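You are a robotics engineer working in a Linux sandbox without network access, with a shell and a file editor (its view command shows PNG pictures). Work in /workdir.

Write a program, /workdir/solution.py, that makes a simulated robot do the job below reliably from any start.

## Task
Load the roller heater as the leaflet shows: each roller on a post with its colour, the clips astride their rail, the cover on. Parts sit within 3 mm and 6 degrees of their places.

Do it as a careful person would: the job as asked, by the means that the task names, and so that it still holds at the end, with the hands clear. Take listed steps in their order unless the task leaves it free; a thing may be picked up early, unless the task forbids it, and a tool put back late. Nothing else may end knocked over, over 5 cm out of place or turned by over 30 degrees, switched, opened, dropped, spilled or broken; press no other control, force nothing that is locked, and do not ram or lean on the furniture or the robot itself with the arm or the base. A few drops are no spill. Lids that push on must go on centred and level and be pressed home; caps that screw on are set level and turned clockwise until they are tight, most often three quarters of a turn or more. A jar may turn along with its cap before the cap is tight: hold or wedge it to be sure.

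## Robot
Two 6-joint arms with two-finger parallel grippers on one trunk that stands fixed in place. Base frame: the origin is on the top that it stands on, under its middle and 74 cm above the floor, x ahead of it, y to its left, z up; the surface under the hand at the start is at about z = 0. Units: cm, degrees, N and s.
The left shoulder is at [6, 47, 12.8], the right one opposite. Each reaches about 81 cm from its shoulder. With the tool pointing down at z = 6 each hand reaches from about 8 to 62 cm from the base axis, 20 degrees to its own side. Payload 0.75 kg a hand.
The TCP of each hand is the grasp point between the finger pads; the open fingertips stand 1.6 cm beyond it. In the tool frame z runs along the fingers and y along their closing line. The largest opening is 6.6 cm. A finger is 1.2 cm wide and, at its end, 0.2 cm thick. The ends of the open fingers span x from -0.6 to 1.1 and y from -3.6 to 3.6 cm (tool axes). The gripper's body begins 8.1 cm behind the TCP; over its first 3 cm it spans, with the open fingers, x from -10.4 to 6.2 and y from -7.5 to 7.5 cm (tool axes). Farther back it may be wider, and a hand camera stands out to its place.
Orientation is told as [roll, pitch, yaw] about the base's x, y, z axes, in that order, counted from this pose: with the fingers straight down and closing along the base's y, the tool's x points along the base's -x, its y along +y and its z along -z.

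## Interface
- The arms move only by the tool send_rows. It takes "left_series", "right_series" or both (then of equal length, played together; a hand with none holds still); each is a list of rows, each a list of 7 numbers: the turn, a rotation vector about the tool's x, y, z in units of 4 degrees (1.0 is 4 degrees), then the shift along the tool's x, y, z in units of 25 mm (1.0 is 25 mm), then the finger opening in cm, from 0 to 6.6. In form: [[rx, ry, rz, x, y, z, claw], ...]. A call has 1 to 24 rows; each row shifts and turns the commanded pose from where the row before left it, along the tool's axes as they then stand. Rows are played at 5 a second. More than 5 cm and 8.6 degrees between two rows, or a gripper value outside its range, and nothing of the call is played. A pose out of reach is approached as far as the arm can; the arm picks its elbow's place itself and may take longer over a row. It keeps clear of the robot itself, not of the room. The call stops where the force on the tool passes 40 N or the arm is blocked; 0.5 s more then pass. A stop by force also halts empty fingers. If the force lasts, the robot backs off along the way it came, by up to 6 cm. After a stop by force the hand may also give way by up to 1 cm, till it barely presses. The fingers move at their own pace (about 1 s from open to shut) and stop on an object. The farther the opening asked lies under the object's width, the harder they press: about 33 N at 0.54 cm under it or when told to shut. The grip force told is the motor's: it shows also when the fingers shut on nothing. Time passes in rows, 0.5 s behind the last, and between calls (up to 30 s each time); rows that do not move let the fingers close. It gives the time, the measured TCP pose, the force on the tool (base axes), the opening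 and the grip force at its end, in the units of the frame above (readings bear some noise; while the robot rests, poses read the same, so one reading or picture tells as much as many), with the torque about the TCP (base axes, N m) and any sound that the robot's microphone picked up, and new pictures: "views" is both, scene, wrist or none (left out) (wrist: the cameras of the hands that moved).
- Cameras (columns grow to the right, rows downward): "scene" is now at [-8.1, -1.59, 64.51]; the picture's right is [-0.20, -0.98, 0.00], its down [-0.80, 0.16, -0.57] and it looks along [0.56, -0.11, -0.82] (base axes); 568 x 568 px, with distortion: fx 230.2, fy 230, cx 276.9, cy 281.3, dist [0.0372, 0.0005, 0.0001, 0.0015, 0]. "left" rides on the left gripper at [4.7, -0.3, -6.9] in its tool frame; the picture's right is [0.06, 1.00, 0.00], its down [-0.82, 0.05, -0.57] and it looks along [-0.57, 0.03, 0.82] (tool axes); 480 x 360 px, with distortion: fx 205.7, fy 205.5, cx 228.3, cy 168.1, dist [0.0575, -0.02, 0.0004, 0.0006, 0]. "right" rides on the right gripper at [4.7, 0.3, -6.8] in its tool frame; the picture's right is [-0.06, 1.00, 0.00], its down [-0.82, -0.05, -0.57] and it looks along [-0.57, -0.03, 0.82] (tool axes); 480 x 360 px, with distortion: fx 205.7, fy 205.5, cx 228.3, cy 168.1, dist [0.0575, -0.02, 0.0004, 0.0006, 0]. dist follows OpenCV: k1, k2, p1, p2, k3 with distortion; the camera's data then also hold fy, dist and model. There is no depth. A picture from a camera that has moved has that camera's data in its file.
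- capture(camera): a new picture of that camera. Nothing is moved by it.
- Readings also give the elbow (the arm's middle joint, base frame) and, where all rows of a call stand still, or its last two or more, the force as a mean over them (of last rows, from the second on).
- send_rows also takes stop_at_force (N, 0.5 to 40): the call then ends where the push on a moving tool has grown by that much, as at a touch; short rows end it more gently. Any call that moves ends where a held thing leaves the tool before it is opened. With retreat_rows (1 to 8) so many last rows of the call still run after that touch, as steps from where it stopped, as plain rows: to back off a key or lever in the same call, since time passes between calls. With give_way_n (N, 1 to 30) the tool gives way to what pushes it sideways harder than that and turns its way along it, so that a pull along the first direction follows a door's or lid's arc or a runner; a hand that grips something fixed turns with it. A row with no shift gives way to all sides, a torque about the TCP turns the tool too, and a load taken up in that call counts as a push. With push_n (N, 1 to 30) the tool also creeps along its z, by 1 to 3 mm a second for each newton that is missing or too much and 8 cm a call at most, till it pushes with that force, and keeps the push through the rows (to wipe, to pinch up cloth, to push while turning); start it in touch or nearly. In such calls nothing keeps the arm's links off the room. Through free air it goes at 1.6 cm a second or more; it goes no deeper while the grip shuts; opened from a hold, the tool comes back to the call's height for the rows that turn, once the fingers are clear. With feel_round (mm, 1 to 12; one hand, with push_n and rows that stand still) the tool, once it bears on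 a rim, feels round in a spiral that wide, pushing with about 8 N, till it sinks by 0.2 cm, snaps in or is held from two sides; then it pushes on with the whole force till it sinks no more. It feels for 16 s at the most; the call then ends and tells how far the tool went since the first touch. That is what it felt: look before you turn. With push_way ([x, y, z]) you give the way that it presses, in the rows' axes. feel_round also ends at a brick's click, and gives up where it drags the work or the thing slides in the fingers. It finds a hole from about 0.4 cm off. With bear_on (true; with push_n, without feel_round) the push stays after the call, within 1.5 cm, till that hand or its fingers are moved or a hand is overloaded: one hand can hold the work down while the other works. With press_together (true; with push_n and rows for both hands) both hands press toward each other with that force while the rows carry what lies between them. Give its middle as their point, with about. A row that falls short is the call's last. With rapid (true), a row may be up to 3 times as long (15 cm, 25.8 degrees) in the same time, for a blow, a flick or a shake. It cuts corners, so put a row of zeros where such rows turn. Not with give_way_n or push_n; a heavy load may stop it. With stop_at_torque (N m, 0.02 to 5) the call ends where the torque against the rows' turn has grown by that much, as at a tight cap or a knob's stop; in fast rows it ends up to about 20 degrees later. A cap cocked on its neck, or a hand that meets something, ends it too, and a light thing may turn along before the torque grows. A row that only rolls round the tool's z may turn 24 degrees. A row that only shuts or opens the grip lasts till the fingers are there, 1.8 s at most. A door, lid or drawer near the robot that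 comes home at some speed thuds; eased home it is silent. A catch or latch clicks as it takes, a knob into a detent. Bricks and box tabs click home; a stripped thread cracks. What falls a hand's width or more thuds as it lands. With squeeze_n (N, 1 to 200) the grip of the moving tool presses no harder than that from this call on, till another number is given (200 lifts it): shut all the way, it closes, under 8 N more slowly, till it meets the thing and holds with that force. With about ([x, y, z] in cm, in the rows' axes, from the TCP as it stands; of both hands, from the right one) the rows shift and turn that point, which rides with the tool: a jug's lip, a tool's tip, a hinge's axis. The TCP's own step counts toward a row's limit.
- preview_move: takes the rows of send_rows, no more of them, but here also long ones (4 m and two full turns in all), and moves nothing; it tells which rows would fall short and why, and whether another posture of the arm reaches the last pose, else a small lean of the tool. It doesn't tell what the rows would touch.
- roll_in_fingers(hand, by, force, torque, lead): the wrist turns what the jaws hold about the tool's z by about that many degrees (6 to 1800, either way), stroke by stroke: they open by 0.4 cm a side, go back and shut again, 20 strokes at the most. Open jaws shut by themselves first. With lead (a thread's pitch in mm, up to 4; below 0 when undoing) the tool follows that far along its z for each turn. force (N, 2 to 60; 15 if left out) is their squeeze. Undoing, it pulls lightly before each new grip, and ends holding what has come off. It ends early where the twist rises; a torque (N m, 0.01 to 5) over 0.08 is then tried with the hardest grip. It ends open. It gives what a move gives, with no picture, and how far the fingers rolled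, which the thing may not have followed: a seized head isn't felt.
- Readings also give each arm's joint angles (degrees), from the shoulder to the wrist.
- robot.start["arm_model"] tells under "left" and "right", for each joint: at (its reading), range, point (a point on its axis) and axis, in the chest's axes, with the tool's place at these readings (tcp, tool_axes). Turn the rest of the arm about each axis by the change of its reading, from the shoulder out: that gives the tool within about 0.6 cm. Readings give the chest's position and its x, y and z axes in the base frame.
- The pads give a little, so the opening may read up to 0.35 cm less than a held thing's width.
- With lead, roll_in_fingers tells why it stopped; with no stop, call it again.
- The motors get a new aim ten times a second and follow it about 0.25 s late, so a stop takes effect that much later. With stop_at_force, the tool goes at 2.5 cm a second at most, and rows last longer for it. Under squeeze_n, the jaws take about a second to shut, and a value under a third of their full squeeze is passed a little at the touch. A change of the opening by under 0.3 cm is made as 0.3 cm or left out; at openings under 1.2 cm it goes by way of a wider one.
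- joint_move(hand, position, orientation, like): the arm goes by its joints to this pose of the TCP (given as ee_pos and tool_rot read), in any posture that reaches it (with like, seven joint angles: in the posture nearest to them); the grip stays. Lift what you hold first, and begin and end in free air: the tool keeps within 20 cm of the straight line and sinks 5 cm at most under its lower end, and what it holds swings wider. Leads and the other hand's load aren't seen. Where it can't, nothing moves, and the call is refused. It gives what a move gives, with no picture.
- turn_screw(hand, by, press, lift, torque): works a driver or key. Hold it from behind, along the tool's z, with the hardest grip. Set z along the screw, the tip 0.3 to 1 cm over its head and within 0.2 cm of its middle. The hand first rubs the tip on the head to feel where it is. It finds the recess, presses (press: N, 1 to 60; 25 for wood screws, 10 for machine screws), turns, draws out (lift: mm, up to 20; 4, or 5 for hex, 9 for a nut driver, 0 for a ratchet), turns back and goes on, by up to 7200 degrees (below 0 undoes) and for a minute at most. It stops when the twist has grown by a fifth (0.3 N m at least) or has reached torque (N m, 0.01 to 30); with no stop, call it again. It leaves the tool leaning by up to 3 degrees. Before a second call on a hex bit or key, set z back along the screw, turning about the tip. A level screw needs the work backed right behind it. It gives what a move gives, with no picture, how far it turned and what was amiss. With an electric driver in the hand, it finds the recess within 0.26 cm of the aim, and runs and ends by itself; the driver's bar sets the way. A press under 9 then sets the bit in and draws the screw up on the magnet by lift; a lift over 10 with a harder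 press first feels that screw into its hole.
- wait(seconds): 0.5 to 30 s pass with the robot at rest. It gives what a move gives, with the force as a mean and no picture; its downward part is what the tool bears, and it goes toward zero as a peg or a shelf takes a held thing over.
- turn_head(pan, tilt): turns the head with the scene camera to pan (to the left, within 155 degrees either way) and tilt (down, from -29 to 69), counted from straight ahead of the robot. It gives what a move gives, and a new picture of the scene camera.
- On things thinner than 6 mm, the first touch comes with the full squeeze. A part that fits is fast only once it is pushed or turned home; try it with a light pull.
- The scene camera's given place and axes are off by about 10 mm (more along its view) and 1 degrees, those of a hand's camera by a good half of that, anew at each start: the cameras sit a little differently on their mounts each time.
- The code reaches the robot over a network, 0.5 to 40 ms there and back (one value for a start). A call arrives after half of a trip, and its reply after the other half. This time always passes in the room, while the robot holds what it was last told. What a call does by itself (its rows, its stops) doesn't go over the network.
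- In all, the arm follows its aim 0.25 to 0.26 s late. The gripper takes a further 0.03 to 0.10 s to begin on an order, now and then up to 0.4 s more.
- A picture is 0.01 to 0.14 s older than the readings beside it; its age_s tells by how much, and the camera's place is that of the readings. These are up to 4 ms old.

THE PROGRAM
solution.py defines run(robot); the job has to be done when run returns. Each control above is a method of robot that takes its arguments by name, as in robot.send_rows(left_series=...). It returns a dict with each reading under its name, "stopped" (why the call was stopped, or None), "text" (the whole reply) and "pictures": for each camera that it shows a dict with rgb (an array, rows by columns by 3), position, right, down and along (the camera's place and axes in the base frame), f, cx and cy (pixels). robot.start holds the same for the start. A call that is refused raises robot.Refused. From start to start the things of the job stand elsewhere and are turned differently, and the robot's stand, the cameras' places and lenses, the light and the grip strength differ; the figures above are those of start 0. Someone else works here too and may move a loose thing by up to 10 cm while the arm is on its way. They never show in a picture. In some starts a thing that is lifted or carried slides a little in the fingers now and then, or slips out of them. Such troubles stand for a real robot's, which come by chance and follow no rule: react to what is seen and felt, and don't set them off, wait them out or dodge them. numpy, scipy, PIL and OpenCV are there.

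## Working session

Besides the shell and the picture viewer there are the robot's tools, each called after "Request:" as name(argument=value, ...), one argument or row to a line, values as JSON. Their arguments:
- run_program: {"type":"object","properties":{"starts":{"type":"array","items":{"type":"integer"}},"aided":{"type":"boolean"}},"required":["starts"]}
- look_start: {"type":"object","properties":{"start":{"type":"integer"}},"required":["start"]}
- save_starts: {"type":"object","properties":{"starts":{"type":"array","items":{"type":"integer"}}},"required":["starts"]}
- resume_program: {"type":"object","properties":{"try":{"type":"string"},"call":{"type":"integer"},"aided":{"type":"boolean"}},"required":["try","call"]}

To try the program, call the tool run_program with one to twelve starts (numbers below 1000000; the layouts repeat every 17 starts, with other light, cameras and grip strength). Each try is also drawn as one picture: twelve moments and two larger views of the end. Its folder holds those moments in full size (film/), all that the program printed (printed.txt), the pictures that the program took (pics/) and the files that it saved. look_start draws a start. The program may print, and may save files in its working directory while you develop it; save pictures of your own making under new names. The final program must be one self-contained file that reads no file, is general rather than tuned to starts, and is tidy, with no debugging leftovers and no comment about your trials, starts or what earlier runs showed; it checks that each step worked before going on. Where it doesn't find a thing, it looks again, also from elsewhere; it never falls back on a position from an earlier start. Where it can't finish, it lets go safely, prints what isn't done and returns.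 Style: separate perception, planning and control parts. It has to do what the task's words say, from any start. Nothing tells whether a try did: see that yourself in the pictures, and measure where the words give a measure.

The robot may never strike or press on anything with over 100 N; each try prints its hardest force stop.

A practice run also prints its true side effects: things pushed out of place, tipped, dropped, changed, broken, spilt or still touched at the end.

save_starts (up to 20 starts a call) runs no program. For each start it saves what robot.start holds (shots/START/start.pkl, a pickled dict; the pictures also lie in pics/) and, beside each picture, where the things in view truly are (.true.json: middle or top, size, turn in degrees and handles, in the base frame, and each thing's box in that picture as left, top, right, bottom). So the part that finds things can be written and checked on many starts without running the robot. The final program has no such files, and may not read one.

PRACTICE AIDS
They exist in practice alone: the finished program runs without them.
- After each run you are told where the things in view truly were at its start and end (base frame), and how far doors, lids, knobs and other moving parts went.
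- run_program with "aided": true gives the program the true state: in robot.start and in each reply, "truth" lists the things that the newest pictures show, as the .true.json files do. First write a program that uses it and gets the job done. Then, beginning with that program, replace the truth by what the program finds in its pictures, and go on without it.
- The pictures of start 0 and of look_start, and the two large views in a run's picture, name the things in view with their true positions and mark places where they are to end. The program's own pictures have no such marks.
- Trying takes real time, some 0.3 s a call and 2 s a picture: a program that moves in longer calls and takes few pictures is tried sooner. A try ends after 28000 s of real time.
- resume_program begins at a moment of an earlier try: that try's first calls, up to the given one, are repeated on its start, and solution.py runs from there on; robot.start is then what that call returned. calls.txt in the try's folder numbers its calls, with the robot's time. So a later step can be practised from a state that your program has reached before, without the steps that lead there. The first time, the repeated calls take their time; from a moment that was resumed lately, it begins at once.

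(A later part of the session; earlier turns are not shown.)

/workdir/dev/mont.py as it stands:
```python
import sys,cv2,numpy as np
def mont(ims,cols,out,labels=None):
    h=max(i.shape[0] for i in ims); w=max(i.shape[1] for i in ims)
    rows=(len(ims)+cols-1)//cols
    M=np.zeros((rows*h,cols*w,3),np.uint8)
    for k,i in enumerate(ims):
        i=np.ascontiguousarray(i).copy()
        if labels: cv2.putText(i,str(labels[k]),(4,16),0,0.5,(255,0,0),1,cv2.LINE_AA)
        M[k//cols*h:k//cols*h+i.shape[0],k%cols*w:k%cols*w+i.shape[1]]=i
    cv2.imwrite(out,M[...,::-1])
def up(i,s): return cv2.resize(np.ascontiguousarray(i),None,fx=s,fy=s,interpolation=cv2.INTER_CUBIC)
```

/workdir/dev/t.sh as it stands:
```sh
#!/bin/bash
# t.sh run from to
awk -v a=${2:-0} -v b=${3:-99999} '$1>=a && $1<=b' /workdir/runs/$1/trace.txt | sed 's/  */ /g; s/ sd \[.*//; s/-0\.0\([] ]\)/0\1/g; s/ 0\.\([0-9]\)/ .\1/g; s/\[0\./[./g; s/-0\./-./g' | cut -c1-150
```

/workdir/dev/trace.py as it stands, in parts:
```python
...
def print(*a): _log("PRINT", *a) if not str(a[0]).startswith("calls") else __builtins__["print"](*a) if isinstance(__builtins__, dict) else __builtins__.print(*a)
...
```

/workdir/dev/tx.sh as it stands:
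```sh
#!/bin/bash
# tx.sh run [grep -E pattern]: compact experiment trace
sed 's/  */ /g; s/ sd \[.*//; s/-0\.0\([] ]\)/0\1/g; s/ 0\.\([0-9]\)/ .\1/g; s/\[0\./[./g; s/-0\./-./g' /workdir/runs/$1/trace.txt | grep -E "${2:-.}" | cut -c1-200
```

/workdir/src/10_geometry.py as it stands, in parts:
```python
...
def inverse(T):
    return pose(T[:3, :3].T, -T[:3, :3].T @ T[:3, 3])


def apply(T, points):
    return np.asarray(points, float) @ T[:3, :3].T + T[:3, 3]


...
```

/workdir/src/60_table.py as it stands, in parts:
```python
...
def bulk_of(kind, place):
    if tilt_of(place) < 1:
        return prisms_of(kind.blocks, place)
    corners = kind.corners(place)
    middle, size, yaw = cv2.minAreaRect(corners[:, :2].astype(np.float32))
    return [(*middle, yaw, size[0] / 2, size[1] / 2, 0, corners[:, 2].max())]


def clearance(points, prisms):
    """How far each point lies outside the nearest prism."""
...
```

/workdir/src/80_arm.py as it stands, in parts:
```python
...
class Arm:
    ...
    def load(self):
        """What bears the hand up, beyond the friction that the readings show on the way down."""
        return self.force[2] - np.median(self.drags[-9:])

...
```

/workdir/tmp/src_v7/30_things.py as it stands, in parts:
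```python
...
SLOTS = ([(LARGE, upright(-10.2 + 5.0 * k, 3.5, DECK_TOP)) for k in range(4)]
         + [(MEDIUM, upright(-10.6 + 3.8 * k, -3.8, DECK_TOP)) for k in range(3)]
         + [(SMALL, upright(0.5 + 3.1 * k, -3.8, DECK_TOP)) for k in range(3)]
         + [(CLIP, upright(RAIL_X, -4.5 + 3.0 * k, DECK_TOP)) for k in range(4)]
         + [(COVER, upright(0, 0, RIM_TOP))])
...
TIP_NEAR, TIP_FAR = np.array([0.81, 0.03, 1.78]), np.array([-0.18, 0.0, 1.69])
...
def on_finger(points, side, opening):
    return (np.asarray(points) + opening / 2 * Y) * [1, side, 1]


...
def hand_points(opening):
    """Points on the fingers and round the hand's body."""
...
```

```bash
cd /workdir && ls tmp/h1* && cat tmp/h1.py 2>/dev/null | head -40; cat dev/load.py; cat dev/raw.py; dev/tx.sh 033_start81 'PLAN|SETB|STOP|REFUS|SITS|AIM|pressed|held clip' | tail -90
```

```text
tmp/h1.py
tmp/h1_033_start68.pkl
tmp/h1_033_start76.pkl
tmp/h1_033_start77.pkl
tmp/h1_033_start78.pkl
tmp/h1_033_start81.pkl
tmp/h1_033_start82.pkl
import sys,pickle; sys.path.insert(0,'/workdir/dev')
import replay, numpy as np
run=sys.argv[1]; out=[]
def patch(G):
    def before(arm):
        job=G['JOB']; h=job.table.hold
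        if h and h.kind is G['CLIP'] and job.unchecked:
            seat=job.table.heater@G['SLOTS'][job.unchecked.slot][1]
            out.append((len(G['_CALLS']),job.unchecked.slot,arm.hand,G['inverse'](job.table.heater)@arm.tool,h.grasp.tool,arm.width,max(arm.pushes)))
    G['_wrap'](G['Arm'],'relax',before=before)
replay.replay(run,None,patch)
pickle.dump(out,open(f'/workdir/tmp/h1_{run}.pkl','wb'))
"""exec all source parts into one namespace"""
import glob, pickle, json, time, sys, numpy as np
for _f in sorted(glob.glob('/workdir/src/*.py')): exec(compile(open(_f).read(),_f,'exec'),globals())
from mont import *
np.set_printoptions(precision=3,suppress=True,linewidth=200)
def log(run): return pickle.load(open(f'/workdir/runs/{run}/log.pkl','rb'))
def shot(s): return pickle.load(open(f'/workdir/shots/{s}/start.pkl','rb'))
def truth(s): return json.load(open(f'/workdir/shots/{s}/pics/000_scene.true.json'))['things']
def drawfit(fits,s=2,flip=True,gamma=.75,blind=True):
    fits=fits if isinstance(fits,(list,tuple)) else [fits]
    v=fits[0].view if isinstance(fits[0],Fit) else fits[0]; im=255*(v.rgb/255)**gamma
    if blind: im=im*(1-.3*v.blind[...,None])+.3*v.blind[...,None]*np.array([0,0,255])
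    im=cv2.resize(im.astype(np.uint8),None,fx=s,fy=s,interpolation=cv2.INTER_CUBIC)
    for f in fits:
        if not isinstance(f,Fit): continue
        i,px,o=f.visible_edges(); m=dict(zip(f.index,f.misses()[0]))
        for k,p in zip(i,px):
            c=(255,255,0) if k not in m else (0,255,0) if abs(m[k])<1 else (255,0,0)
            cv2.circle(im,tuple((((p+.5)*s-.5)*16).astype(int)),18,c,-1,cv2.LINE_AA,4)
    return np.ascontiguousarray(im[::-1,::-1]) if flip else im
def crop(im,c,r):
    c=np.array(c).astype(int); return cv2.copyMakeBorder(im,r,r,r,r,0)[max(c[1],0):max(c[1],0)+2*r,max(c[0],0):max(c[0],0)+2*r]
def bundle(build,G,obs,fixed=(),reaches=(6,5,4,3,3,2.5,2.5,2.5),damp=30.):
    """obs: list of [view,pose,doubt,extra]; build(G,extra)->shape"""
    names=[k for k in G if k not in fixed]; T0=[o[1] for o in obs]; G0=dict(G)
    for R in reaches:
        A=np.eye(len(names))*damp;b=damp*np.array([G[k]-G0[k] for k in names]); keep=[];rs=[]; cache={}
        for o,t0 in zip(obs,T0):
            v,T,D,ex=o
            if ex not in cache: cache[ex]=[build(G,ex)]+[build({**G,k:G[k]+1e-5},ex) for k in names]
            f=Fit.__new__(Fit); f.view=v; f.shape=cache[ex][0]; f.pose=T; f.others=(); f.find_edges(R); r,J=f.misses(); Jg=[]
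            for s in cache[ex][1:]: f.shape=s; Jg.append((f.misses()[0]-r)/1e-5)
            Jg=np.array(Jg).T; W=1/(1+(r/(R/4))**2)/.5**2; P=np.linalg.inv(D)
            Hi=np.linalg.inv(J.T@(J*W[:,None])+P); gp=J.T@(W*r)+P@to_twist(inverse(t0)@T); Xm=J.T@(Jg*W[:,None])
            A+=Jg.T@(Jg*W[:,None])-Xm.T@Hi@Xm; b+=Jg.T@(W*r)-Xm.T@Hi@gp; keep.append((Hi,Xm,gp)); rs.append(np.median(np.abs(r)))
        d=-np.linalg.solve(A,b)
        for k,e in zip(names,d): G[k]+=e
        for o,(Hi,Xm,gp) in zip(obs,keep): o[1]=o[1]@from_twist(-Hi@(gp+Xm@d))
    print('res',np.array(rs).round(2)); print({k:round(float(x),3) for k,x in G.items()}); print('sd',dict(zip(names,np.sqrt(np.diag(np.linalg.inv(A))).round(3).tolist())))
    return G
def darkblind(v,thr=60):
    m=(cv2.GaussianBlur(v.rgb.max(2),(0,0),1)<thr).astype(np.uint8); m=cv2.morphologyEx(m,cv2.MORPH_OPEN,np.ones((7,7)))
    n,l,st,_=cv2.connectedComponentsWithStats(m); m=np.isin(l,[k for k in range(1,n) if st[k,4]>6000])
    v.blind[cv2.dilate(m.astype(np.uint8),np.ones((7,7)))>0]=1; return v
def rawview(r,h,d=(3,.8)): p=r['pictures'][h]; return View(p,read_camera_pose(p),spread(*d))
def zoom(f,size=300,pad=.75):
    im=drawfit(f,4,flip=False); px=(f.view.project(apply(f.pose,f.shape.points))+.5)*4; c=(px.min(0)+px.max(0))/2; r=int(min(700,np.ptp(px,axis=0).max()*pad))
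    return np.ascontiguousarray(cv2.resize(crop(im,np.clip(c,0,[im.shape[1]-1,im.shape[0]-1]),r),(size,size),interpolation=cv2.INTER_AREA)[::-1,::-1])
def args(run,k):
    def back(x):
        if isinstance(x,tuple):
            if x[0]=='View': v=View.__new__(View); v.__dict__.update(x[1]); v.maps={}; return v
            return KINDS[x[1]] if x[0]=='Kind' else heater_shape(x[1])
        return [back(y) for y in x] if isinstance(x,list) else x
    return back(pickle.load(open(f'/workdir/tmp/args_{run}_{k}.pkl','rb')))
"""raw.py run scale call...: the raw pictures of these calls, turned upright; optional crop via env CROP=x0,y0,x1,y1"""
import sys,os; sys.path.insert(0,'/workdir/dev')
import replay, numpy as np, cv2
from mont import mont
run=sys.argv[1]; s=float(sys.argv[2]); ks=list(map(int,sys.argv[3:])); st,C=replay.calls(run); ims=[]
for k in ks:
    for c,p in replay.withpics(run,k,C[k-1][2])['pictures'].items():
        im=p['rgb'] if c=='scene' else p['rgb'][::-1,::-1]
        if os.environ.get('CROP'): a=list(map(int,os.environ['CROP'].split(','))); im=im[a[1]:a[3],a[0]:a[2]]
        ims.append(cv2.resize((255*(im/255)**.8).astype(np.uint8),None,fx=s,fy=s,interpolation=cv2.INTER_CUBIC))
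mont(ims,max(1,min(len(ims),1950//ims[0].shape[1])),'/workdir/tmp/a.png',ks)
 505 SITS 10 [-.1 -.5 -.5][-.00 -.13 .70]
 520 PLAN ('right', 'clip', 'held', 'grasp', 0, 'pitch 24', 'slot', 10, '[10.4 -4.5 5.0]', 'tilt 0', 'cost 7.8')
 522 held clip 58/135 s0.54 at [27.73 12.44 14.05] yaw -37.2 tilt 43.4 d [42.5 4.2 -6.7][-.44 2.31 .08]
 522 SETBACK the clip has shifted in the hand
 524 PLAN ('right', 'clip', 'held', 'grasp', 0, 'pitch 19', 'slot', None, '[14.0 -6.0 .0]', 'tilt 0', 'cost 8.1')
 526 held clip 128/147 s0.92 at [13.93 -8.30 15.17] yaw -2.3 tilt 55.5 d [-55.6 5.0 .1][-.07 -2.54 1.86]
 526 SETBACK the clip has shifted in the hand
 528 PLAN ('right', 'clip', 'held', 'grasp', 0, 'pitch 38', 'slot', None, '[14.0 -6.0 .0]', 'tilt 0', 'cost 10.0')
 530 held clip 109/138 s0.91 at [13.74 -5.84 13.77] yaw -45.0 tilt 2.7 d [-1.7 1.3 0][-.03 -.06 .04]
 538 SETBACK the right arm stopped short: out of reach
 541 PLAN ('right', 'clip', 'held', 'grasp', 0, 'pitch 40', 'slot', None, '[14.0 -4.0 .0]', 'tilt 0', 'cost 10.4')
 543 held clip 105/138 s0.91 at [14.16 -3.82 13.69] yaw 45.2 tilt 1.1 d [-.3 0 .3][-.00 .05 -.06]
 551 pressed to 4 N, left .52 miss [-.03 -.17] push 6 max 6
 554 PLAN ('left', 'clip', '[14.1 -3.8 1.8]', 'grasp', 1, 'pitch 8', 'slot', 10, '[10.4 -4.5 5.0]', 'tilt 0', 'cost 2.8')
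 570 PLAN ('left', 'clip', 'held', 'grasp', 0, 'pitch 8', 'slot', 10, '[10.4 -4.5 5.0]', 'tilt 0', 'cost 2.7')
 572 held clip 80/93 s0.85 at [26.86 9.80 13.67] yaw 147.9 tilt .7 d [.5 .3 .6][-.00 .04 .14]
 572 AIM foot in seat [-1.02 -1.33 8.63] sidestep [.00 .13 .00]
 577 held clip 77/93 s0.88 at [25.38 9.06 8.67] yaw 149.6 tilt 2.1 d [-.1 -.5 -.7][.02 -.02 .03]
 577 AIM foot in seat [-.04 .08 3.62] sidestep [.00 .13 .00]
 593 pressed to 26 N, left .06 miss [-.02 -.01] push 15 max 15
 600 pressed to 26 N, left .34 miss [-.08 -.09] push 27 max 27
 600 pressed to 26 N, left 1.49 miss [-.08 -.09] push 27 max 27
 604 SITS 10 [-.5 -1.3 -1.0][.03 .02 .85]
 619 PLAN ('left', 'clip', 'held', 'grasp', 0, 'pitch 8', 'slot', 10, '[10.4 -4.5 5.0]', 'tilt 0', 'cost 2.7')
 621 held clip 79/95 s0.89 at [25.40 9.12 13.78] yaw 150.5 tilt .7 d [.7 -.5 .1][.04 .09 .06]
 621 AIM foot in seat [-.19 .22 8.69] sidestep [.00 -.13 .00]
 626 held clip 77/93 s0.90 at [25.42 9.29 8.67] yaw 150.3 tilt 1.9 d [-.3 -.3 -.2][.01 -.01 .02]
 626 AIM foot in seat [-.09 .10 3.61] sidestep [.00 -.13 .00]
 641 pressed to 26 N, left .09 miss [.01 .00] push 14 max 14
 650 pressed to 26 N, left .20 miss [.06 .03] push 28 max 28
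 650 pressed to 26 N, left 1.35 miss [.06 .03] push 28 max 28
 654 SITS 10 [-3.4 -.7 -1.1][.01 -.19 .61]
 670 PLAN ('left', 'clip', 'held', 'grasp', 0, 'pitch 8', 'slot', 10, '[10.4 -4.5 5.0]', 'tilt 0', 'cost 2.7')
 672 held clip 78/96 s0.87 at [25.43 9.10 13.67] yaw 150.2 tilt 1.4 d [-1.5 -.4 -.1][.02 .08 .07]
 672 AIM foot in seat [-.35 -.19 8.56] sidestep [.00 .25 .00]
 677 held clip 77/95 s0.87 at [25.14 9.03 8.66] yaw 150.6 tilt 2.4 d [-.3 .0 0][.00 -.01 .03]
 677 AIM foot in seat [-.08 .09 3.62] sidestep [.00 .25 .00]
 693 pressed to 26 N, left .04 miss [-.01 -.05] push 15 max 16
 700 pressed to 26 N, left .41 miss [-.02 -.06] push 29 max 29
 700 pressed to 26 N, left 1.56 miss [-.02 -.06] push 29 max 29
 704 SITS 10 [-2.0 -.6 -.2][.01 .15 .73]
 719 PLAN ('left', 'clip', 'held', 'grasp', 0, 'pitch 8', 'slot', 10, '[10.4 -4.5 5.0]', 'tilt 0', 'cost 2.7')
 721 held clip 78/93 s0.89 at [25.21 9.09 13.91] yaw 151.0 tilt .3 d [-.6 -.4 0][.02 .11 .09]
 721 AIM foot in seat [-.06 .65 8.75] sidestep [.00 -.25 .00]
 727 held clip 74/93 s0.87 at [25.40 9.71 8.34] yaw 149.9 tilt 1.7 d [-.3 .1 -.3][.00 -.01 .03]
 727 AIM foot in seat [.10 .04 3.14] sidestep [.00 -.25 .00]
 740 pressed to 26 N, left .04 miss [-.00 -.02] push 12 max 12
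 749 pressed to 26 N, left .22 miss [.03 .03] push 28 max 28
 749 pressed to 26 N, left 1.37 miss [.03 .03] push 28 max 28
 753 SITS 10 [-2.1 -.5 -.4][.01 -.28 .73]
 753 PLAN ('right', 'clip', '[23.2 -43.1 2.4]', 'grasp', 2, 'pitch 16', 'slot', 11, '[10.4 -1.5 5.0]', 'tilt 0', 'cost 2.5')
 768 PLAN ('right', 'clip', 'held', 'grasp', 0, 'pitch 16', 'slot', 11, '[10.4 -1.5 5.0]', 'tilt 0', 'cost 2.2')
 770 held clip 70/81 s0.70 at [23.95 6.97 13.98] yaw -29.4 tilt 1.1 d [.6 .5 .3][-.03 -.04 .13]
 770 AIM foot in seat [-.01 -.06 8.88] sidestep [.00 .00 .00]
 776 held clip 50/57 s0.89 at [24.12 7.10 8.32] yaw -30.1 tilt 1.4 d [-.3 -.3 0][.02 .05 -.06]
 776 AIM foot in seat [.09 .13 3.21] sidestep [.00 .00 .00]
 797 pressed to 26 N, left -.23 miss [.10 .14] push 17 max 19
 801 pressed to 26 N, left -.16 miss [.08 .07] push 17 max 19
 807 pressed to 25 N, left .71 miss [.04 .06] push 25 max 25
 811 SITS 11 [-.3 -.7 -.8][.01 .02 .12]
 811 PLAN ('right', 'clip', '[26.3 -34.0 2.4]', 'grasp', 1, 'pitch 8', 'slot', 12, '[10.4 1.5 5.0]', 'tilt 0', 'cost 1.4')
 825 PLAN ('right', 'clip', 'held', 'grasp', 0, 'pitch 8', 'slot', 12, '[10.4 1.5 5.0]', 'tilt 0', 'cost 1.3')
 827 held clip 58/62 s0.74 at [22.55 4.51 14.02] yaw -29.7 tilt 1.4 d [.9 .3 .1][-.02 .01 .21]
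 827 AIM foot in seat [.04 .02 8.90] sidestep [.00 .00 .00]
 832 held clip 55/60 s0.83 at [22.54 4.49 8.50] yaw -30.6 tilt 1.6 d [-.2 -.6 -.5][.03 .01 -.02]
 832 AIM foot in seat [.07 .09 3.38] sidestep [.00 .00 .00]
 847 pressed to 26 N, left -.03 miss [-.01 -.02] push 4 max 5
 854 pressed to 26 N, left -.10 miss [.05 .05] push 9 max 11
 860 pressed to 17 N, left .79 miss [.04 .03] push 18 max 18
 864 SITS 12 [-.8 -1.2 -.1][.01 -.07 .27]
 864 PLAN ('right', 'clip', '[33.2 -21.8 2.4]', 'grasp', 23, 'pitch 15', 'slot', None, '[16.0 -12.0 .0]', 'tilt 0', 'cost 8.9')
 878 PLAN ('right', 'clip', 'held', 'grasp', 0, 'pitch 15', 'slot', None, '[16.0 -12.0 .0]', 'tilt 0', 'cost 7.4')
 880 held clip 90/101 s0.93 at [15.96 -11.83 13.66] yaw 43.9 tilt 2.3 d [.2 2.6 -1.1][-.11 .01 -.02]
 888 pressed to 4 N, left .58 miss [-.13 -.24] push 10 max 10
 891 PLAN ('right', 'clip', '[16.1 -11.8 1.9]', 'grasp', 1, 'pitch 8', 'slot', 13, '[10.4 4.5 5.0]', 'tilt 0', 'cost 1.1')
 905 PLAN ('right', 'clip', 'held', 'grasp', 0, 'pitch 8', 'slot', 13, '[10.4 4.5 5.0]', 'tilt 0', 'cost .8')
 907 held clip 50/56 s0.66 at [20.87 1.95 14.07] yaw -29.3 tilt 1.6 d [1.2 .0 .2][-.02 -.04 .24]
 907 AIM foot in seat [-.10 .00 8.97] sidestep [.00 .00 .00]
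 912 held clip 57/64 s0.77 at [20.97 1.76 8.58] yaw -30.1 tilt 1.5 d [-.4 -.4 -.6][.02 .01 -.03]
 912 AIM foot in seat [.10 -.08 3.47] sidestep [.00 .00 .00]
 924 pressed to 26 N, left .09 miss [-.01 .03] push 6 max 6
 929 pressed to 26 N, left .00 miss [.01 .00] push 7 max 7
 934 pressed to 13 N, left .77 miss [.04 .03] push 15 max 15
 938 SITS 13 [-1.0 -.7 -.2][.01 -.08 .24]
 938 PLAN ('right', 'cover', '[43.3 -33.2 9.6]', 'grasp', 2, 'pitch 16', 'slot', 14, '[.0 .0 4.3]', 'tilt 0', 'cost 4.6')
 951 PLAN ('right', 'cover', 'held', 'grasp', 0, 'pitch 16', 'slot', 14, '[.0 .0 4.3]', 'tilt 0', 'cost 4.1')
 962 pressed to 7 N, left .04 miss [.08 -.07] push 0 max 0
 962 pressed to 26 N, left -.21 miss [.08 -.07] push 0 max 0
 964 pressed to 6 N, left .69 miss [-.05 -.12] push 8 max 8
 968 SITS 14 [.0 -.1 -.2][.05 -.12 -.08]
```

```bash
cd /workdir && cat > tmp/h2.py <<'E'
import sys; sys.path.insert(0,'/workdir/dev')
from load import *
for r in (81,77,82,68,76,78):
    for call,slot,hand,T,g,w,push in pickle.load(open(f'/workdir/tmp/h1_033_start{r}.pkl','rb')):
        pts=apply(T,hand_points(round(w,1)))
        tips=[apply(T,on_finger(p,s,w)) for s in (-1,1) for p in (TIP_NEAR,TIP_FAR)]
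        gaps=[]
        for k in (3,9):
            pr=bulk_of(SLOTS[k][0],SLOTS[k][1]); c=clearance(pts,pr); gaps.append((k,round(c.min(),2),pts[c.argmin()].round(1).tolist()))
        foot=(T@inverse(g))[:3,3]-SLOTS[slot][1][:3,3]
        print(r,call,slot,hand[0],'w',w,'push %.0f'%push,'foot',foot,'tipz',np.array(tips)[:,2].round(2),'zax',T[:3,2].round(2),'y',T[:3,1].round(2),gaps[1] if slot<12 else gaps[0])
E
python3 tmp/h2.py
```

```text
81 518 10 r w 1.73 push 0 foot [ 0.198 -0.113  3.269] tipz [10.6  11.1  10.62 11.12] zax [ 0.01 -0.43 -0.9 ] y [ 1.   -0.    0.01] (9, np.float64(0.98), [8.8, -3.6, 12.1])
81 600 10 l w 1.58 push 27 foot [-0.035  0.017  0.746] tipz [7.96 8.17 7.94 8.15] zax [ 0.01  0.12 -0.99] y [-1.    0.01 -0.01] (9, np.float64(0.33), [8.0, -4.3, 11.0])
81 617 10 l w 1.61 push 0 foot [0.025 0.075 2.89 ] tipz [10.27 10.5  10.27 10.5 ] zax [-0.    0.14 -0.99] y [-1.  0.  0.] (9, np.float64(0.99), [8.7, -4.3, 12.2])
81 650 10 l w 1.61 push 28 foot [ 0.033 -0.067  0.609] tipz [7.92 8.13 7.9  8.11] zax [ 0.01  0.12 -0.99] y [-1.    0.   -0.01] (9, np.float64(0.38), [7.8, -4.6, 11.6])
81 668 10 l w 1.63 push 0 foot [-0.015 -0.112  3.059] tipz [10.43 10.67 10.44 10.67] zax [-0.    0.14 -0.99] y [-1. -0.  0.] (9, np.float64(1.13), [8.9, -3.7, 11.9])
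81 700 10 l w 1.63 push 29 foot [0.008 0.183 0.803] tipz [8.08 8.32 8.06 8.31] zax [ 0.01  0.16 -0.99] y [-1.   -0.01 -0.01] (9, np.float64(0.43), [8.1, -3.1, 11.4])
81 717 10 l w 1.61 push 0 foot [-0.067  0.158  3.182] tipz [10.56 10.79 10.56 10.79] zax [-0.    0.14 -0.99] y [-1.    0.01  0.  ] (9, np.float64(1.11), [8.9, -4.2, 11.9])
81 749 10 l w 1.61 push 28 foot [-0.003 -0.213  0.765] tipz [8.02 8.26 8.02 8.25] zax [ 0.    0.15 -0.99] y [-1. -0. -0.] (9, np.float64(0.32), [8.1, -3.4, 11.3])
81 807 11 r w 1.63 push 25 foot [-0.005  0.07   0.011] tipz [7.3  7.64 7.29 7.63] zax [-0.01 -0.25 -0.97] y [ 1.   -0.01 -0.01] (9, np.float64(0.45), [7.9, -2.8, 11.4])
81 860 12 r w 1.58 push 18 foot [0.007 0.049 0.104] tipz [7.31 7.5  7.3  7.5 ] zax [-0.   -0.11 -0.99] y [ 1. -0. -0.] (3, np.float64(0.94), [7.6, 3.5, 11.6])
81 934 13 r w 1.58 push 15 foot [0.013 0.056 0.085] tipz [7.26 7.45 7.26 7.45] zax [ 0.   -0.1  -0.99] y [1. 0. 0.] (3, np.float64(1.05), [7.5, 4.4, 11.7])
77 582 13 r w 1.55 push 19 foot [ 0.003 -0.008 -0.055] tipz [7.17 7.26 7.21 7.3 ] zax [-0.02 -0.   -1.  ] y [-1.   -0.02  0.02] (3, np.float64(1.2), [7.7, 2.7, 11.7])
77 634 12 r w 1.55 push 23 foot [ 0.025  0.004 -0.042] tipz [7.22 7.3  7.23 7.31] zax [-0.01 -0.01 -1.  ] y [-1.    0.01  0.01] (3, np.float64(0.96), [7.6, 3.8, 11.7])
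77 688 10 r w 1.64 push 20 foot [ 0.022 -0.044  0.24 ] tipz [7.27 7.59 7.3  7.62] zax [-0.01  0.24 -0.97] y [-1.    0.02  0.02] (9, np.float64(0.36), [8.0, -4.4, 11.0])
77 814 11 r w 1.68 push 18 foot [ 0.072  0.005 -0.021] tipz [7.23 7.7  7.2  7.67] zax [-0.02 -0.39 -0.92] y [ 1.   -0.01 -0.01] (9, np.float64(0.83), [8.0, -2.3, 11.5])
82 477 13 r w 1.63 push 15 foot [ 0.016 -0.039 -0.004] tipz [7.25 7.6  7.27 7.62] zax [-0.01  0.26 -0.96] y [-1.   -0.    0.01] (3, np.float64(1.02), [7.6, 3.9, 11.8])
82 529 12 r w 1.63 push 22 foot [-0.019 -0.022  0.01 ] tipz [7.28 7.62 7.27 7.61] zax [ 0.01  0.26 -0.97] y [-1.    0.02 -0.01] (3, np.float64(1.05), [7.5, 3.0, 12.3])
82 588 11 r w 1.63 push 19 foot [ 0.011 -0.024  0.154] tipz [7.38 7.59 7.38 7.58] zax [ 0.    0.12 -0.99] y [-1.    0.02 -0.  ] (9, np.float64(0.35), [7.9, -3.0, 10.9])
82 669 10 r w 1.58 push 19 foot [ 0.032 -0.049  0.07 ] tipz [7.32 7.53 7.3  7.51] zax [ 0.01  0.12 -0.99] y [-1.    0.01 -0.01] (9, np.float64(0.26), [7.9, -4.5, 11.0])
68 542 10 r w 1.54 push 21 foot [ 0.001  0.032 -0.219] tipz [7.11 7.2  7.11 7.19] zax [-0.01  0.01 -1.  ] y [ 1.   -0.   -0.01] (9, np.float64(0.32), [8.0, -3.2, 10.8])
68 595 11 r w 1.57 push 20 foot [ 0.015  0.063 -0.021] tipz [7.25 7.38 7.22 7.36] zax [-0.02 -0.04 -1.  ] y [ 1.   -0.   -0.02] (9, np.float64(0.24), [8.0, -3.4, 11.0])
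68 607 11 r w 1.63 push 0 foot [ 0.203 -0.187  2.964] tipz [10.34 10.56 10.35 10.57] zax [ 0.01 -0.14 -0.99] y [ 1.   -0.    0.01] (9, np.float64(1.26), [8.9, -2.8, 12.4])
68 640 11 r w 1.62 push 18 foot [ 0.02  -0.085 -0.111] tipz [7.26 7.49 7.24 7.46] zax [-0.02 -0.14 -0.99] y [ 1.    0.   -0.02] (9, np.float64(0.27), [8.1, -3.6, 11.2])
68 690 12 r w 1.54 push 17 foot [ 0.027  0.038 -0.079] tipz [7.21 7.26 7.22 7.26] zax [ 0.    0.05 -1.  ] y [ 1.   -0.03  0.  ] (3, np.float64(1.05), [7.7, 3.1, 11.7])
68 707 12 r w 1.76 push 0 foot [ 0.19  -0.383  3.221] tipz [10.65 10.74 10.67 10.76] zax [ 0.01 -0.   -1.  ] y [1.   0.   0.01] (3, np.float64(2.09), [8.5, 2.1, 13.1])
68 746 12 r w 1.54 push 21 foot [ 0.016  0.016 -0.151] tipz [7.78 7.94 7.77 7.92] zax [-0.01 -0.06 -1.  ] y [ 1.    0.   -0.01] (3, np.float64(1.09), [7.7, 3.2, 12.1])
68 762 12 r w 1.59 push 0 foot [ 0.046 -0.378  3.366] tipz [10.8  10.9  10.81 10.9 ] zax [ 0. -0. -1.] y [1. 0. 0.] (3, np.float64(2.08), [8.5, 2.1, 13.2])
68 797 12 r w 1.59 push 14 foot [ 0.013  0.097 -0.072] tipz [7.23 7.4  7.24 7.41] zax [ 0.01 -0.08 -1.  ] y [ 1.   -0.    0.01] (3, np.float64(0.96), [7.6, 3.2, 11.5])
68 847 13 r w 1.54 push 15 foot [ 0.008 -0.041  0.031] tipz [7.16 7.27 7.15 7.26] zax [-0.01 -0.02 -1.  ] y [ 1.    0.   -0.01] (3, np.float64(1.1), [7.7, 4.2, 11.6])
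76 487 13 r w 1.63 push 27 foot [-0.014 -0.088  0.001] tipz [7.26 7.73 7.28 7.75] zax [-0.01  0.38 -0.92] y [-1.    0.02  0.01] (3, np.float64(0.96), [7.6, 3.7, 11.7])
76 538 12 r w 1.63 push 18 foot [ 0.01  -0.035 -0.105] tipz [7.39 7.73 7.39 7.73] zax [ 0.    0.25 -0.97] y [-1.    0.02  0.  ] (3, np.float64(1.18), [7.6, 2.9, 12.4])
76 591 11 r w 1.6 push 20 foot [ 0.03  -0.09  -0.043] tipz [7.31 7.52 7.3  7.5 ] zax [ 0.01  0.12 -0.99] y [-1.    0.01 -0.01] (9, np.float64(0.21), [7.9, -3.1, 10.8])
76 641 10 r w 1.6 push 18 foot [ 0.052 -0.111  0.017] tipz [7.34 7.52 7.34 7.53] zax [-0.   0.1 -1. ] y [-1.    0.02  0.  ] (9, np.float64(0.26), [8.0, -4.3, 11.0])
78 475 11 r w 1.62 push 16 foot [ 0.049 -0.023  0.141] tipz [7.35 7.69 7.37 7.71] zax [-0.02  0.26 -0.97] y [-1.   -0.02  0.01] (9, np.float64(0.17), [7.7, -4.0, 11.4])
78 522 10 r w 1.6 push 15 foot [ 0.018 -0.037  0.097] tipz [7.34 7.55 7.35 7.56] zax [-0.01  0.12 -0.99] y [-1.   -0.01  0.01] (9, np.float64(0.3), [7.9, -4.5, 11.1])
78 579 13 r w 1.65 push 17 foot [ 0.025 -0.047  0.067] tipz [7.27 7.73 7.29 7.75] zax [-0.01  0.38 -0.92] y [-1.   -0.    0.01] (3, np.float64(0.96), [7.6, 3.6, 11.7])
```

```bash
cd /workdir && CROP=100,60,400,360 python3 dev/raw.py 033_start81 2 577 604 626 654 727 753
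```

```text
(no output)
```

View /workdir/tmp/a.png

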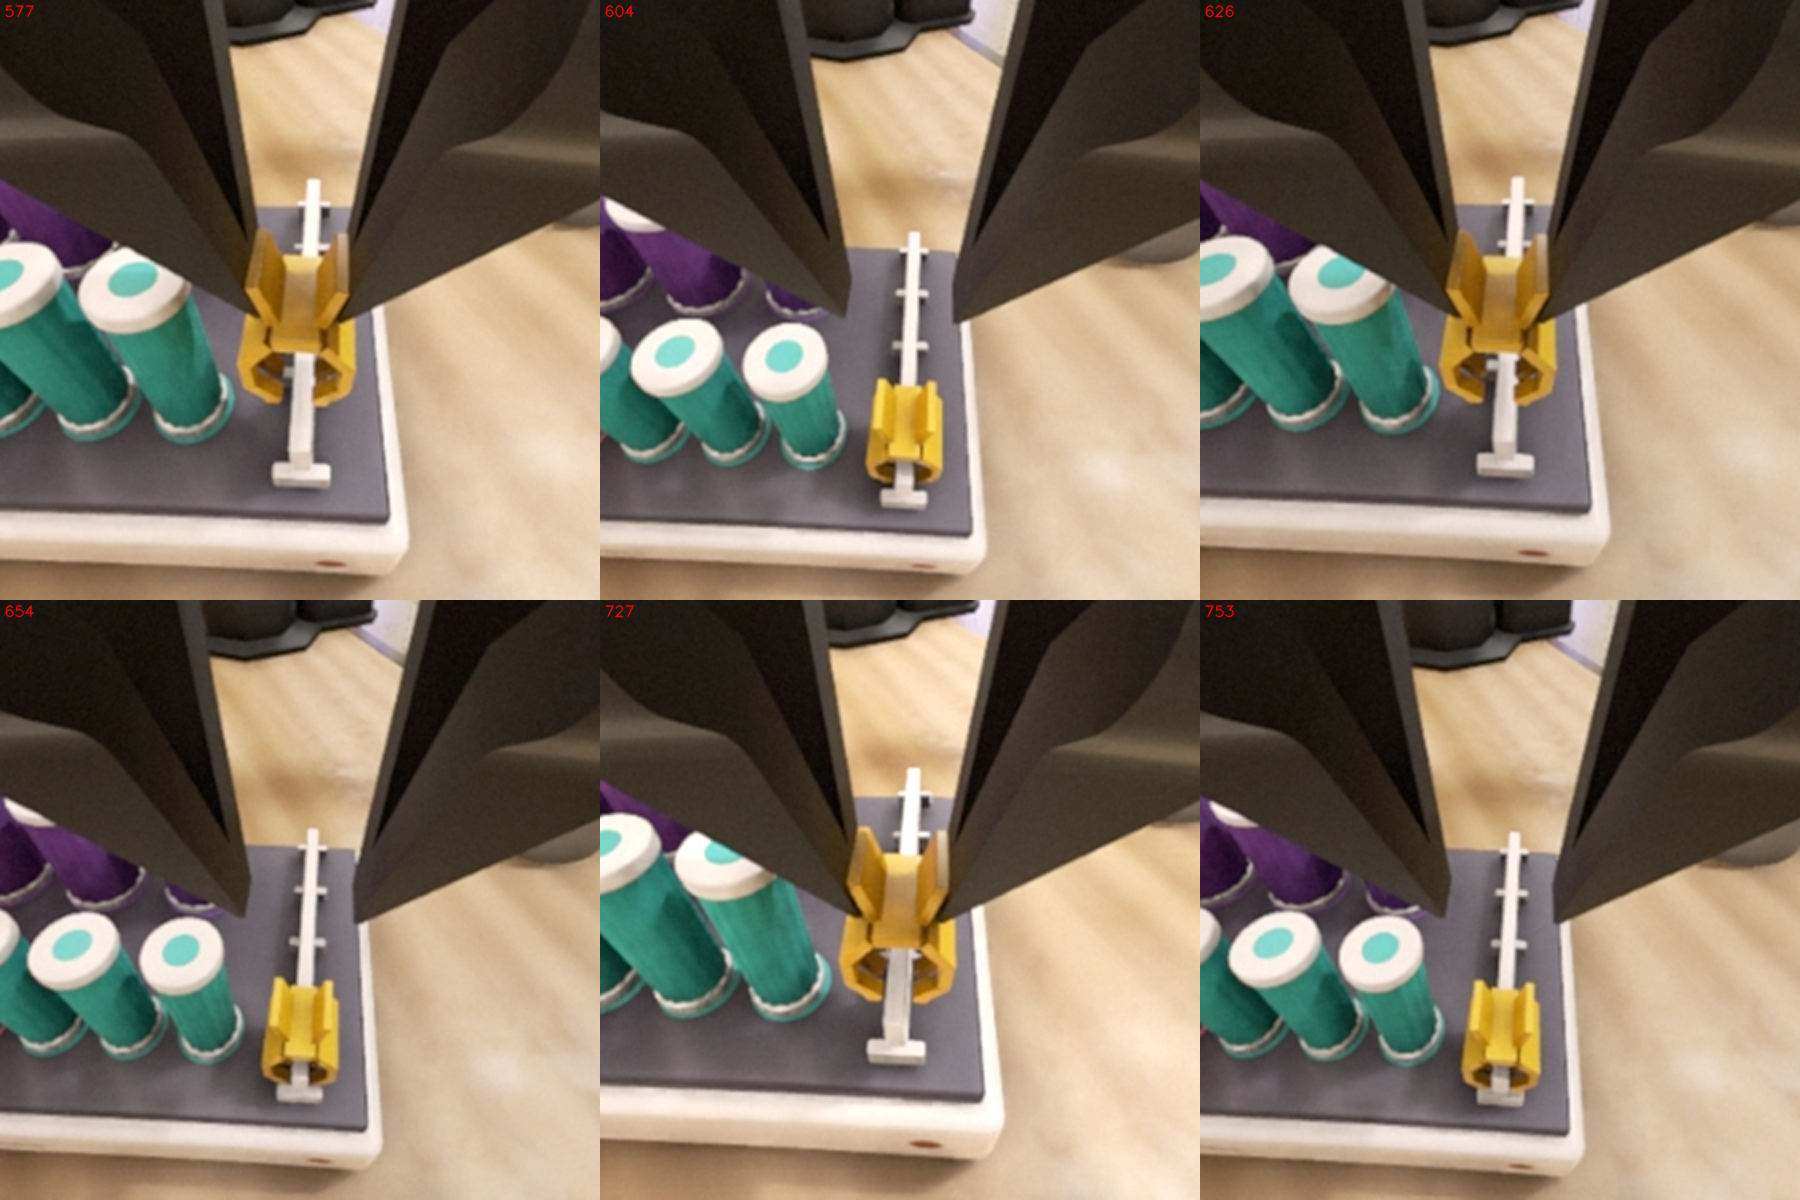

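```bash
cd /workdir && dev/t.sh 033_start81 577 604 | cut -c1-170; dev/t.sh 033_start81 626 654 | cut -c1-170;  dev/t.sh 033_start81 727 753 | cut -c1-170
```

```text
 577 held clip 77/93 s0.88 at [25.38 9.06 8.67] yaw 149.6 tilt 2.1 d [-.1 -.5 -.7][.02 -.02 .03]
 577 fit heater 127/151 s0.00 at [32.26 .22 .03] yaw 150.4 tilt .1 d [0 -.1 0][-.05 -.04 .03]
 577 AIM foot in seat [-.04 .08 3.62] sidestep [.00 .13 .00]
 578 go l [25.37 9.13 8.61] miss [.0 -.1 0] [.01 .02 .06] b0.3 L[.05 .00 .06] F [-2 4 2] w 1.58
 579 go l [25.37 9.18 8.24] miss [0 -.1 -.1] [.02 -.03 .02] b0.2 L[.04 .03 -.03] F [-1 -0 4] w 1.58
 580 go l [25.42 9.12 7.85] miss [.1 0 -.1] [-.03 .03 .04] b0.2 L[.06 .06 .03] F [-2 4 2] w 1.58
 581 go l [25.47 9.05 7.54] miss [.3 .2 -.1] [-.09 .10 -.05] b0.2 L[.00 -.03 -.05] F [-2 6 1] w 1.58
 582 go l [25.44 9.07 7.51] miss [.1 .2 .3] [-.06 .07 .03] b0.2 L[-.05 .02 .27] F [-1 0 1] w 1.58
 583 go l [25.37 9.10 7.51] miss [.1 .1 .1] [.02 .05 -.00] b0.2 L[-.07 -.01 -.02] F [-3 7 -1] w 1.58
 584 go l [25.31 9.18 7.14] miss [-.2 0 -.3] [.08 -.03 .02] b0.2 L[-.11 .03 -.43] F [-4 7 0] w 1.58
 585 go l [25.40 9.16 7.02] miss [-.2 -.1 -.2] [-.01 -.01 .12] b0.2 L[.02 -.07 -.18] F [-4 6 0] w 1.58
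 586 go l [25.43 9.10 7.02] miss [.4 .0 .2] [-.04 .05 -.24] b0.1 L[.12 -.11 .40] F [-7 10 4] w 1.58
 587 go l [25.41 9.11 6.96] miss [.3 0 -.3] [-.03 .03 -.20] b0.1 P2.7 L[.10 .00 -.12] F [4 -6 17] w 1.58
 588 go l [25.38 9.14 6.92] miss [.3 .1 -.2] [.00 .01 -.21] b0.1 P5.0 L[.00 .17 -.17] F [3 -6 16] w 1.58
 589 go l [25.39 9.14 6.91] miss [.3 .4 .4] [-.00 .01 -.24] b0.1 P7.3 L[-.11 .13 .24] F [-3 5 10] w 1.58
 590 go l [25.38 9.14 6.82] miss [-.2 .1 .2] [.01 .01 -.16] b0.1 P9.9 L[-.11 -.39 -.07] F [-5 8 10] w 1.58
 591 go l [25.35 9.18 6.62] miss [.0 -.1 -.2] [.04 -.04 -.05] b0.1 P11.7 L[.04 .07 -.18] F [2 -6 18] w 1.58
 592 go l [25.40 9.15 6.51] miss [.3 .1 .1] [-.02 -.00 -.14] b0.1 P12.3 L[.05 .13 .23] F [1 -3 18] w 1.58
 593 go l [25.41 9.16 6.41] miss [.2 .0 .1] [-.02 -.01 -.06] b0.1 P13.9 L[.10 .17 .31] F [-3 4 14] w 1.58
 593 pressed to 26 N, left .06 miss [-.02 -.01] push 15 max 15
 594 go l [25.38 9.17 6.13] miss [-.3 -.1 .1] [.01 -.02 .03] b0.1 P14.5 L[-.03 -.24 .01] F [-5 9 11] w 1.58
 595 go l [25.40 9.21 5.85] miss [-.1 .1 .1] [-.01 -.06 .03] b0.1 P14.2 L[-.04 .07 -.01] F [2 -6 19] w 1.58
 596 go l [25.37 9.23 5.75] miss [.2 .2 -.1] [.01 -.08 -.15] b0.1 P13.8 L[-.01 .32 -.13] F [0 1 21] w 1.58
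 597 go l [25.40 9.23 5.74] miss [.1 0 -.3] [-.01 -.08 -.24] b0.1 P15.5 L[.10 .03 -.16] F [-7 15 17] w 1.58
 598 go l [25.41 9.22 5.74] miss [.1 0 -.2] [-.02 -.07 -.25] b0.1 P18.2 L[.11 -.01 -.05] F [-5 12 21] w 1.58
 599 go l [25.45 9.23 5.75] miss [0 .2 -.1] [-.06 -.08 -.26] b0.1 P21.1 L[.04 -.08 -.12] F [-4 7 26] w 1.58
 600 go l [25.46 9.24 5.75] miss [.0 .3 .0] [-.08 -.09 -.25] b0.1 P23.9 L[.04 .01 -.04] F [2 -1 36] w 1.58
 600 pressed to 26 N, left .34 miss [-.08 -.09] push 27 max 27
 600 pressed to 26 N, left 1.49 miss [-.08 -.09] push 27 max 27
 601 go l [25.37 8.95 9.79] miss [-.1 -.1 -.1] [.01 .01 .03] b0 F [1 -3 -1] w 1.58
 602 fingers 2.2800000000000002 -> 2.21
 603 go l [25.53 8.97 14.71] miss [.4 .2 .0] [-.13 .08 -.21] b-.1 F [-0 1 -7] w 2.28
 603 CHECK_SEATED
 604 fit heater 234/260 s0.00 at [32.21 .19 .06] yaw 150.4 tilt .2 d [.1 -.1 .0][.04 .05 .06]
 604 fit clip 119/134 s0.94 at [25.37 9.24 5.91] yaw 149.5 tilt 1.4 d [-.5 -1.3 -1.0][.03 .02 .85]
 604 SITS 10 [-.5 -1.3 -1.0][.03 .02 .85]
 626 held clip 77/93 s0.90 at [25.42 9.29 8.67] yaw 150.3 tilt 1.9 d [-.3 -.3 -.2][.01 -.01 .02]
 626 fit heater 130/152 s0.00 at [32.17 .28 .05] yaw 150.5 tilt .1 d [0 -.1 0][-.05 -.05 .05]
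 626 AIM foot in seat [-.09 .10 3.61] sidestep [.00 -.13 .00]
 627 go l [25.42 9.39 8.65] miss [.1 -.1 -.1] [-.03 .03 .02] b0.1 L[.08 .01 -.01] F [-2 3 0] w 1.61
 628 go l [25.39 9.42 8.40] miss [.2 0 -.1] [.01 .00 -.10] b0.1 L[.05 .03 -.02] F [0 1 4] w 1.61
 629 go l [25.36 9.47 7.97] miss [-.1 -.2 -.1] [.03 -.04 .08] b0.2 L[.04 .05 .01] F [-4 5 -0] w 1.61
 630 go l [25.47 9.39 7.61] miss [.1 .1 -.1] [-.07 .03 .00] b0.2 L[.05 -.04 -.01] F [-2 5 1] w 1.61
 631 go l [25.55 9.29 7.42] miss [.5 .4 -.1] [-.15 .13 -.16] b0.1 L[.00 .04 -.08] F [-1 1 4] w 1.61
 632 go l [25.40 9.36 7.18] miss [-.2 .1 0] [-.01 .06 .24] b0.3 L[-.12 .01 -.18] F [-2 6 -1] w 1.61
 633 go l [25.36 9.36 7.15] miss [.2 .2 0] [.04 .07 -.14] b0.1 L[-.15 -.01 -.19] F [-3 6 -0] w 1.61
 634 go l [25.41 9.49 6.98] miss [-.2 0 .0] [-.01 -.06 .03] b0.2 L[.02 -.06 .01] F [-5 8 -1] w 1.61
 635 go l [25.45 9.46 6.98] miss [.1 .0 -.1] [-.05 -.04 -.25] b0.1 L[.10 -.10 .02] F [-1 3 8] w 1.61
 636 go l [25.46 9.41 6.96] miss [.3 .1 -.1] [-.07 .01 -.23] b0.1 P2.8 L[.10 -.06 .04] F [2 -1 13] w 1.63
 637 go l [25.44 9.42 6.96] miss [.3 .1 .0] [-.05 .00 -.25] b0.1 P5.4 L[.09 -.02 .13] F [3 -2 16] w 1.63
 638 go l [25.41 9.46 6.85] miss [.2 .1 .0] [-.01 -.03 -.14] b0.1 P8.3 L[.02 .18 .03] F [3 -6 19] w 1.63
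 639 go l [25.41 9.46 6.77] miss [.2 .2 -.1] [-.01 -.03 -.17] b0.1 P9.8 L[.00 .11 -.09] F [-4 9 11] w 1.63
 640 go l [25.41 9.43 6.60] miss [.0 .1 -.1] [-.01 -.01 -.08] b0.1 P11.7 L[-.02 -.00 -.10] F [-4 10 12] w 1.63
 641 go l [25.39 9.42 6.45] miss [0 .0 0] [.01 .00 -.09] b0.1 P12.6 L[-.03 -.07 -.10] F [-1 6 15] w 1.63
 641 pressed to 26 N, left .09 miss [.01 .00] push 14 max 14
 642 go l [25.38 9.46 6.24] miss [0 0 .1] [.02 -.04 -.04] b0.1 P13.6 L[-.00 .01 .06] F [-1 0 14] w 1.63
 643 go l [25.40 9.42 5.97] miss [0 -.1 .1] [-.00 .00 .02] b0.1 P14.1 L[.07 -.09 .22] F [-0 2 17] w 1.63
 644 go l [25.40 9.44 5.73] miss [-.1 .0 .0] [-.00 -.01 -.01] b0.1 P13.9 L[-.04 -.08 -.07] F [2 -2 17] w 1.63
 645 go l [25.39 9.44 5.65] miss [.1 .2 .0] [.01 -.01 -.17] b0.1 P14.0 L[-.08 .11 -.13] F [3 -7 24] w 1.63
 646 go l [25.38 9.42 5.64] miss [.2 .3 .1] [.02 .00 -.23] b0.1 P15.9 L[-.10 .11 -.04] F [-0 -0 21] w 1.63
 647 go l [25.37 9.41 5.64] miss [.3 .2 .1] [.03 .02 -.23] b0.1 P18.4 L[-.08 .14 .02] F [-3 3 22] w 1.63
 648 go l [25.36 9.40 5.63] miss [.3 .0 .3] [.04 .02 -.22] b0.1 P21.0 L[.01 .04 .39] F [-4 5 21] w 1.63
 649 go l [25.34 9.39 5.62] miss [.2 .0 .0] [.05 .03 -.21] b0.1 P23.5 L[-.06 -.02 -.02] F [-5 7 23] w 1.61
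 650 go l [25.34 9.39 5.61] miss [.2 .1 .1] [.06 .03 -.20] b0.1 P25.9 L[-.07 -.00 .07] F [-4 1 26] w 1.61
 650 pressed to 26 N, left .20 miss [.06 .03] push 28 max 28
 650 pressed to 26 N, left 1.35 miss [.06 .03] push 28 max 28
 651 go l [25.28 9.12 9.77] miss [.1 0 .2] [.03 .03 .01] b0.0 F [-0 -2 -4] w 1.61
 652 fingers 2.31 -> 2.26
 653 go l [25.38 9.22 14.67] miss [.3 .1 .0] [-.04 .02 -.17] b-.1 F [-1 1 -8] w 2.3
 653 CHECK_SEATED
 654 fit heater 219/249 s0.00 at [32.14 .23 .04] yaw 150.5 tilt .1 d [.1 -.1 .0][.01 .06 .04]
 654 fit clip 112/129 s0.93 at [25.38 9.44 5.65] yaw 149.5 tilt 3.4 d [-3.4 -.7 -1.1][.01 -.19 .61]
 654 SITS 10 [-3.4 -.7 -1.1][.01 -.19 .61]
 727 held clip 74/93 s0.87 at [25.40 9.71 8.34] yaw 149.9 tilt 1.7 d [-.3 .1 -.3][.00 -.01 .03]
 727 fit heater 117/142 s0.00 at [32.15 .40 .18] yaw 150.2 tilt .2 d [.1 -.1 -.1][-.03 -.01 .18]
 727 AIM foot in seat [.10 .04 3.14] sidestep [.00 -.25 .00]
 728 go l [25.48 9.73 8.24] miss [-.1 -.2 -.1] [.03 -.03 .10] b0.2 L[.05 .01 .03] F [-1 3 4] w 1.61
 729 go l [25.56 9.75 7.88] miss [-.2 .2 0] [-.05 -.06 .01] b0.1 L[-.06 .00 -.20] F [-2 2 3] w 1.61
 730 go l [25.59 9.70 7.63] miss [.0 .4 0] [-.08 -.01 -.10] b0.1 L[-.08 .00 -.21] F [-1 2 3] w 1.61
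 731 go l [25.51 9.57 7.61] miss [.3 .0 0] [-.01 .13 .02] b0.2 L[.01 .04 .09] F [-3 4 0] w 1.61
 732 go l [25.47 9.65 7.54] miss [.1 -.2 .0] [.04 .04 .07] b0.2 L[.05 .03 .17] F [-3 5 -1] w 1.61
 733 go l [25.57 9.80 7.21] miss [-.2 .1 .1] [-.06 -.10 -.02] b0.1 L[.06 -.02 .05] F [-3 6 1] w 1.61
 734 go l [25.58 9.81 6.95] miss [-.3 .1 0] [-.08 -.11 .00] b0.1 L[.04 -.03 -.08] F [-1 5 5] w 1.61
 735 go l [25.62 9.79 6.95] miss [.1 .3 -.1] [-.11 -.10 -.25] b0.1 P0.0 L[.08 .04 -.12] F [-0 6 12] w 1.61
 736 go l [25.61 9.78 6.96] miss [.2 .2 .2] [-.11 -.08 -.25] b0.1 P2.8 L[.16 -.03 .32] F [-3 8 9] w 1.61
 737 go l [25.61 9.78 6.95] miss [.1 .2 .1] [-.10 -.08 -.24] b0.1 P5.6 L[.15 -.01 .21] F [0 7 13] w 1.61
 738 go l [25.57 9.75 6.77] miss [.1 .1 -.1] [-.06 -.05 -.07] b0.1 P8.3 L[.10 .10 -.00] F [4 0 16] w 1.61
 739 go l [25.57 9.74 6.76] miss [.3 .3 -.1] [-.07 -.04 -.24] b0.1 P9.1 L[.07 .17 -.05] F [-0 5 16] w 1.61
 740 go l [25.51 9.72 6.53] miss [-.2 0 .1] [-.00 -.02 -.03] b0.1 P11.8 L[-.02 -.18 -.03] F [-4 11 11] w 1.61
 740 pressed to 26 N, left .04 miss [-.00 -.02] push 12 max 12
 741 go l [25.49 9.72 6.43] miss [0 .0 .1] [.01 -.03 -.14] b0.1 P12.1 L[-.01 -.13 .01] F [4 -1 19] w 1.61
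 742 go l [25.47 9.75 6.13] miss [0 0 .1] [.03 -.05 .05] b0.1 P13.7 L[.01 .18 .08] F [4 -4 18] w 1.61
 743 go l [25.48 9.74 5.81] miss [-.1 0 0] [.03 -.04 .06] b0.1 P13.1 L[-.02 .10 -.02] F [-3 8 13] w 1.61
 744 go l [25.52 9.72 5.81] miss [.2 .1 .0] [-.01 -.02 -.25] b0.1 P12.4 L[.02 .01 .01] F [-5 12 16] w 1.61
 745 go l [25.53 9.71 5.80] miss [.1 .2 -.1] [-.02 -.01 -.24] b0.1 P15.3 L[-.03 -.08 -.18] F [-4 9 18] w 1.61
 746 go l [25.51 9.69 5.79] miss [.2 .2 .0] [-.01 .01 -.24] b0.1 P18.0 L[-.04 .05 -.07] F [2 -3 27] w 1.61
 747 go l [25.49 9.67 5.77] miss [.2 .2 .3] [.01 .03 -.23] b0.1 P20.7 L[-.07 .04 .21] F [-4 6 23] w 1.61
 748 go l [25.48 9.66 5.77] miss [.3 .1 .3] [.03 .04 -.22] b0.1 P23.3 L[-.02 .03 .33] F [-4 5 25] w 1.61
 749 go l [25.48 9.66 5.77] miss [.3 .1 .0] [.03 .03 -.22] b0.1 P25.7 L[-.02 .05 .01] F [-1 1 29] w 1.61
 749 pressed to 26 N, left .22 miss [.03 .03] push 28 max 28
 749 pressed to 26 N, left 1.37 miss [.03 .03] push 28 max 28
 750 go l [25.46 9.55 9.87] miss [0 .0 0] [.01 .01 .03] b0.0 F [2 -2 0] w 1.61
 751 fingers 2.31 -> 2.3
 752 go l [25.49 9.48 14.58] miss [.3 .1 .2] [-.01 .12 -.08] b-.1 F [0 0 -8] w 2.3
 752 CHECK_SEATED
 753 fit heater 215/245 s0.00 at [32.10 .40 .04] yaw 150.1 tilt .2 d [.2 -.1 -.1][.04 .03 .04]
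 753 fit clip 116/135 s0.93 at [25.48 9.75 5.78] yaw 149.6 tilt 2.1 d [-2.1 -.5 -.4][.01 -.28 .73]
 753 SITS 10 [-2.1 -.5 -.4][.01 -.28 .73]
 753 PLAN ('right', 'clip', '[23.2 -43.1 2.4]', 'grasp', 2, 'pitch 16', 'slot', 11, '[10.4 -1.5 5.0]', 'tilt 0', 'cost 2.5')
 753 PARK
```

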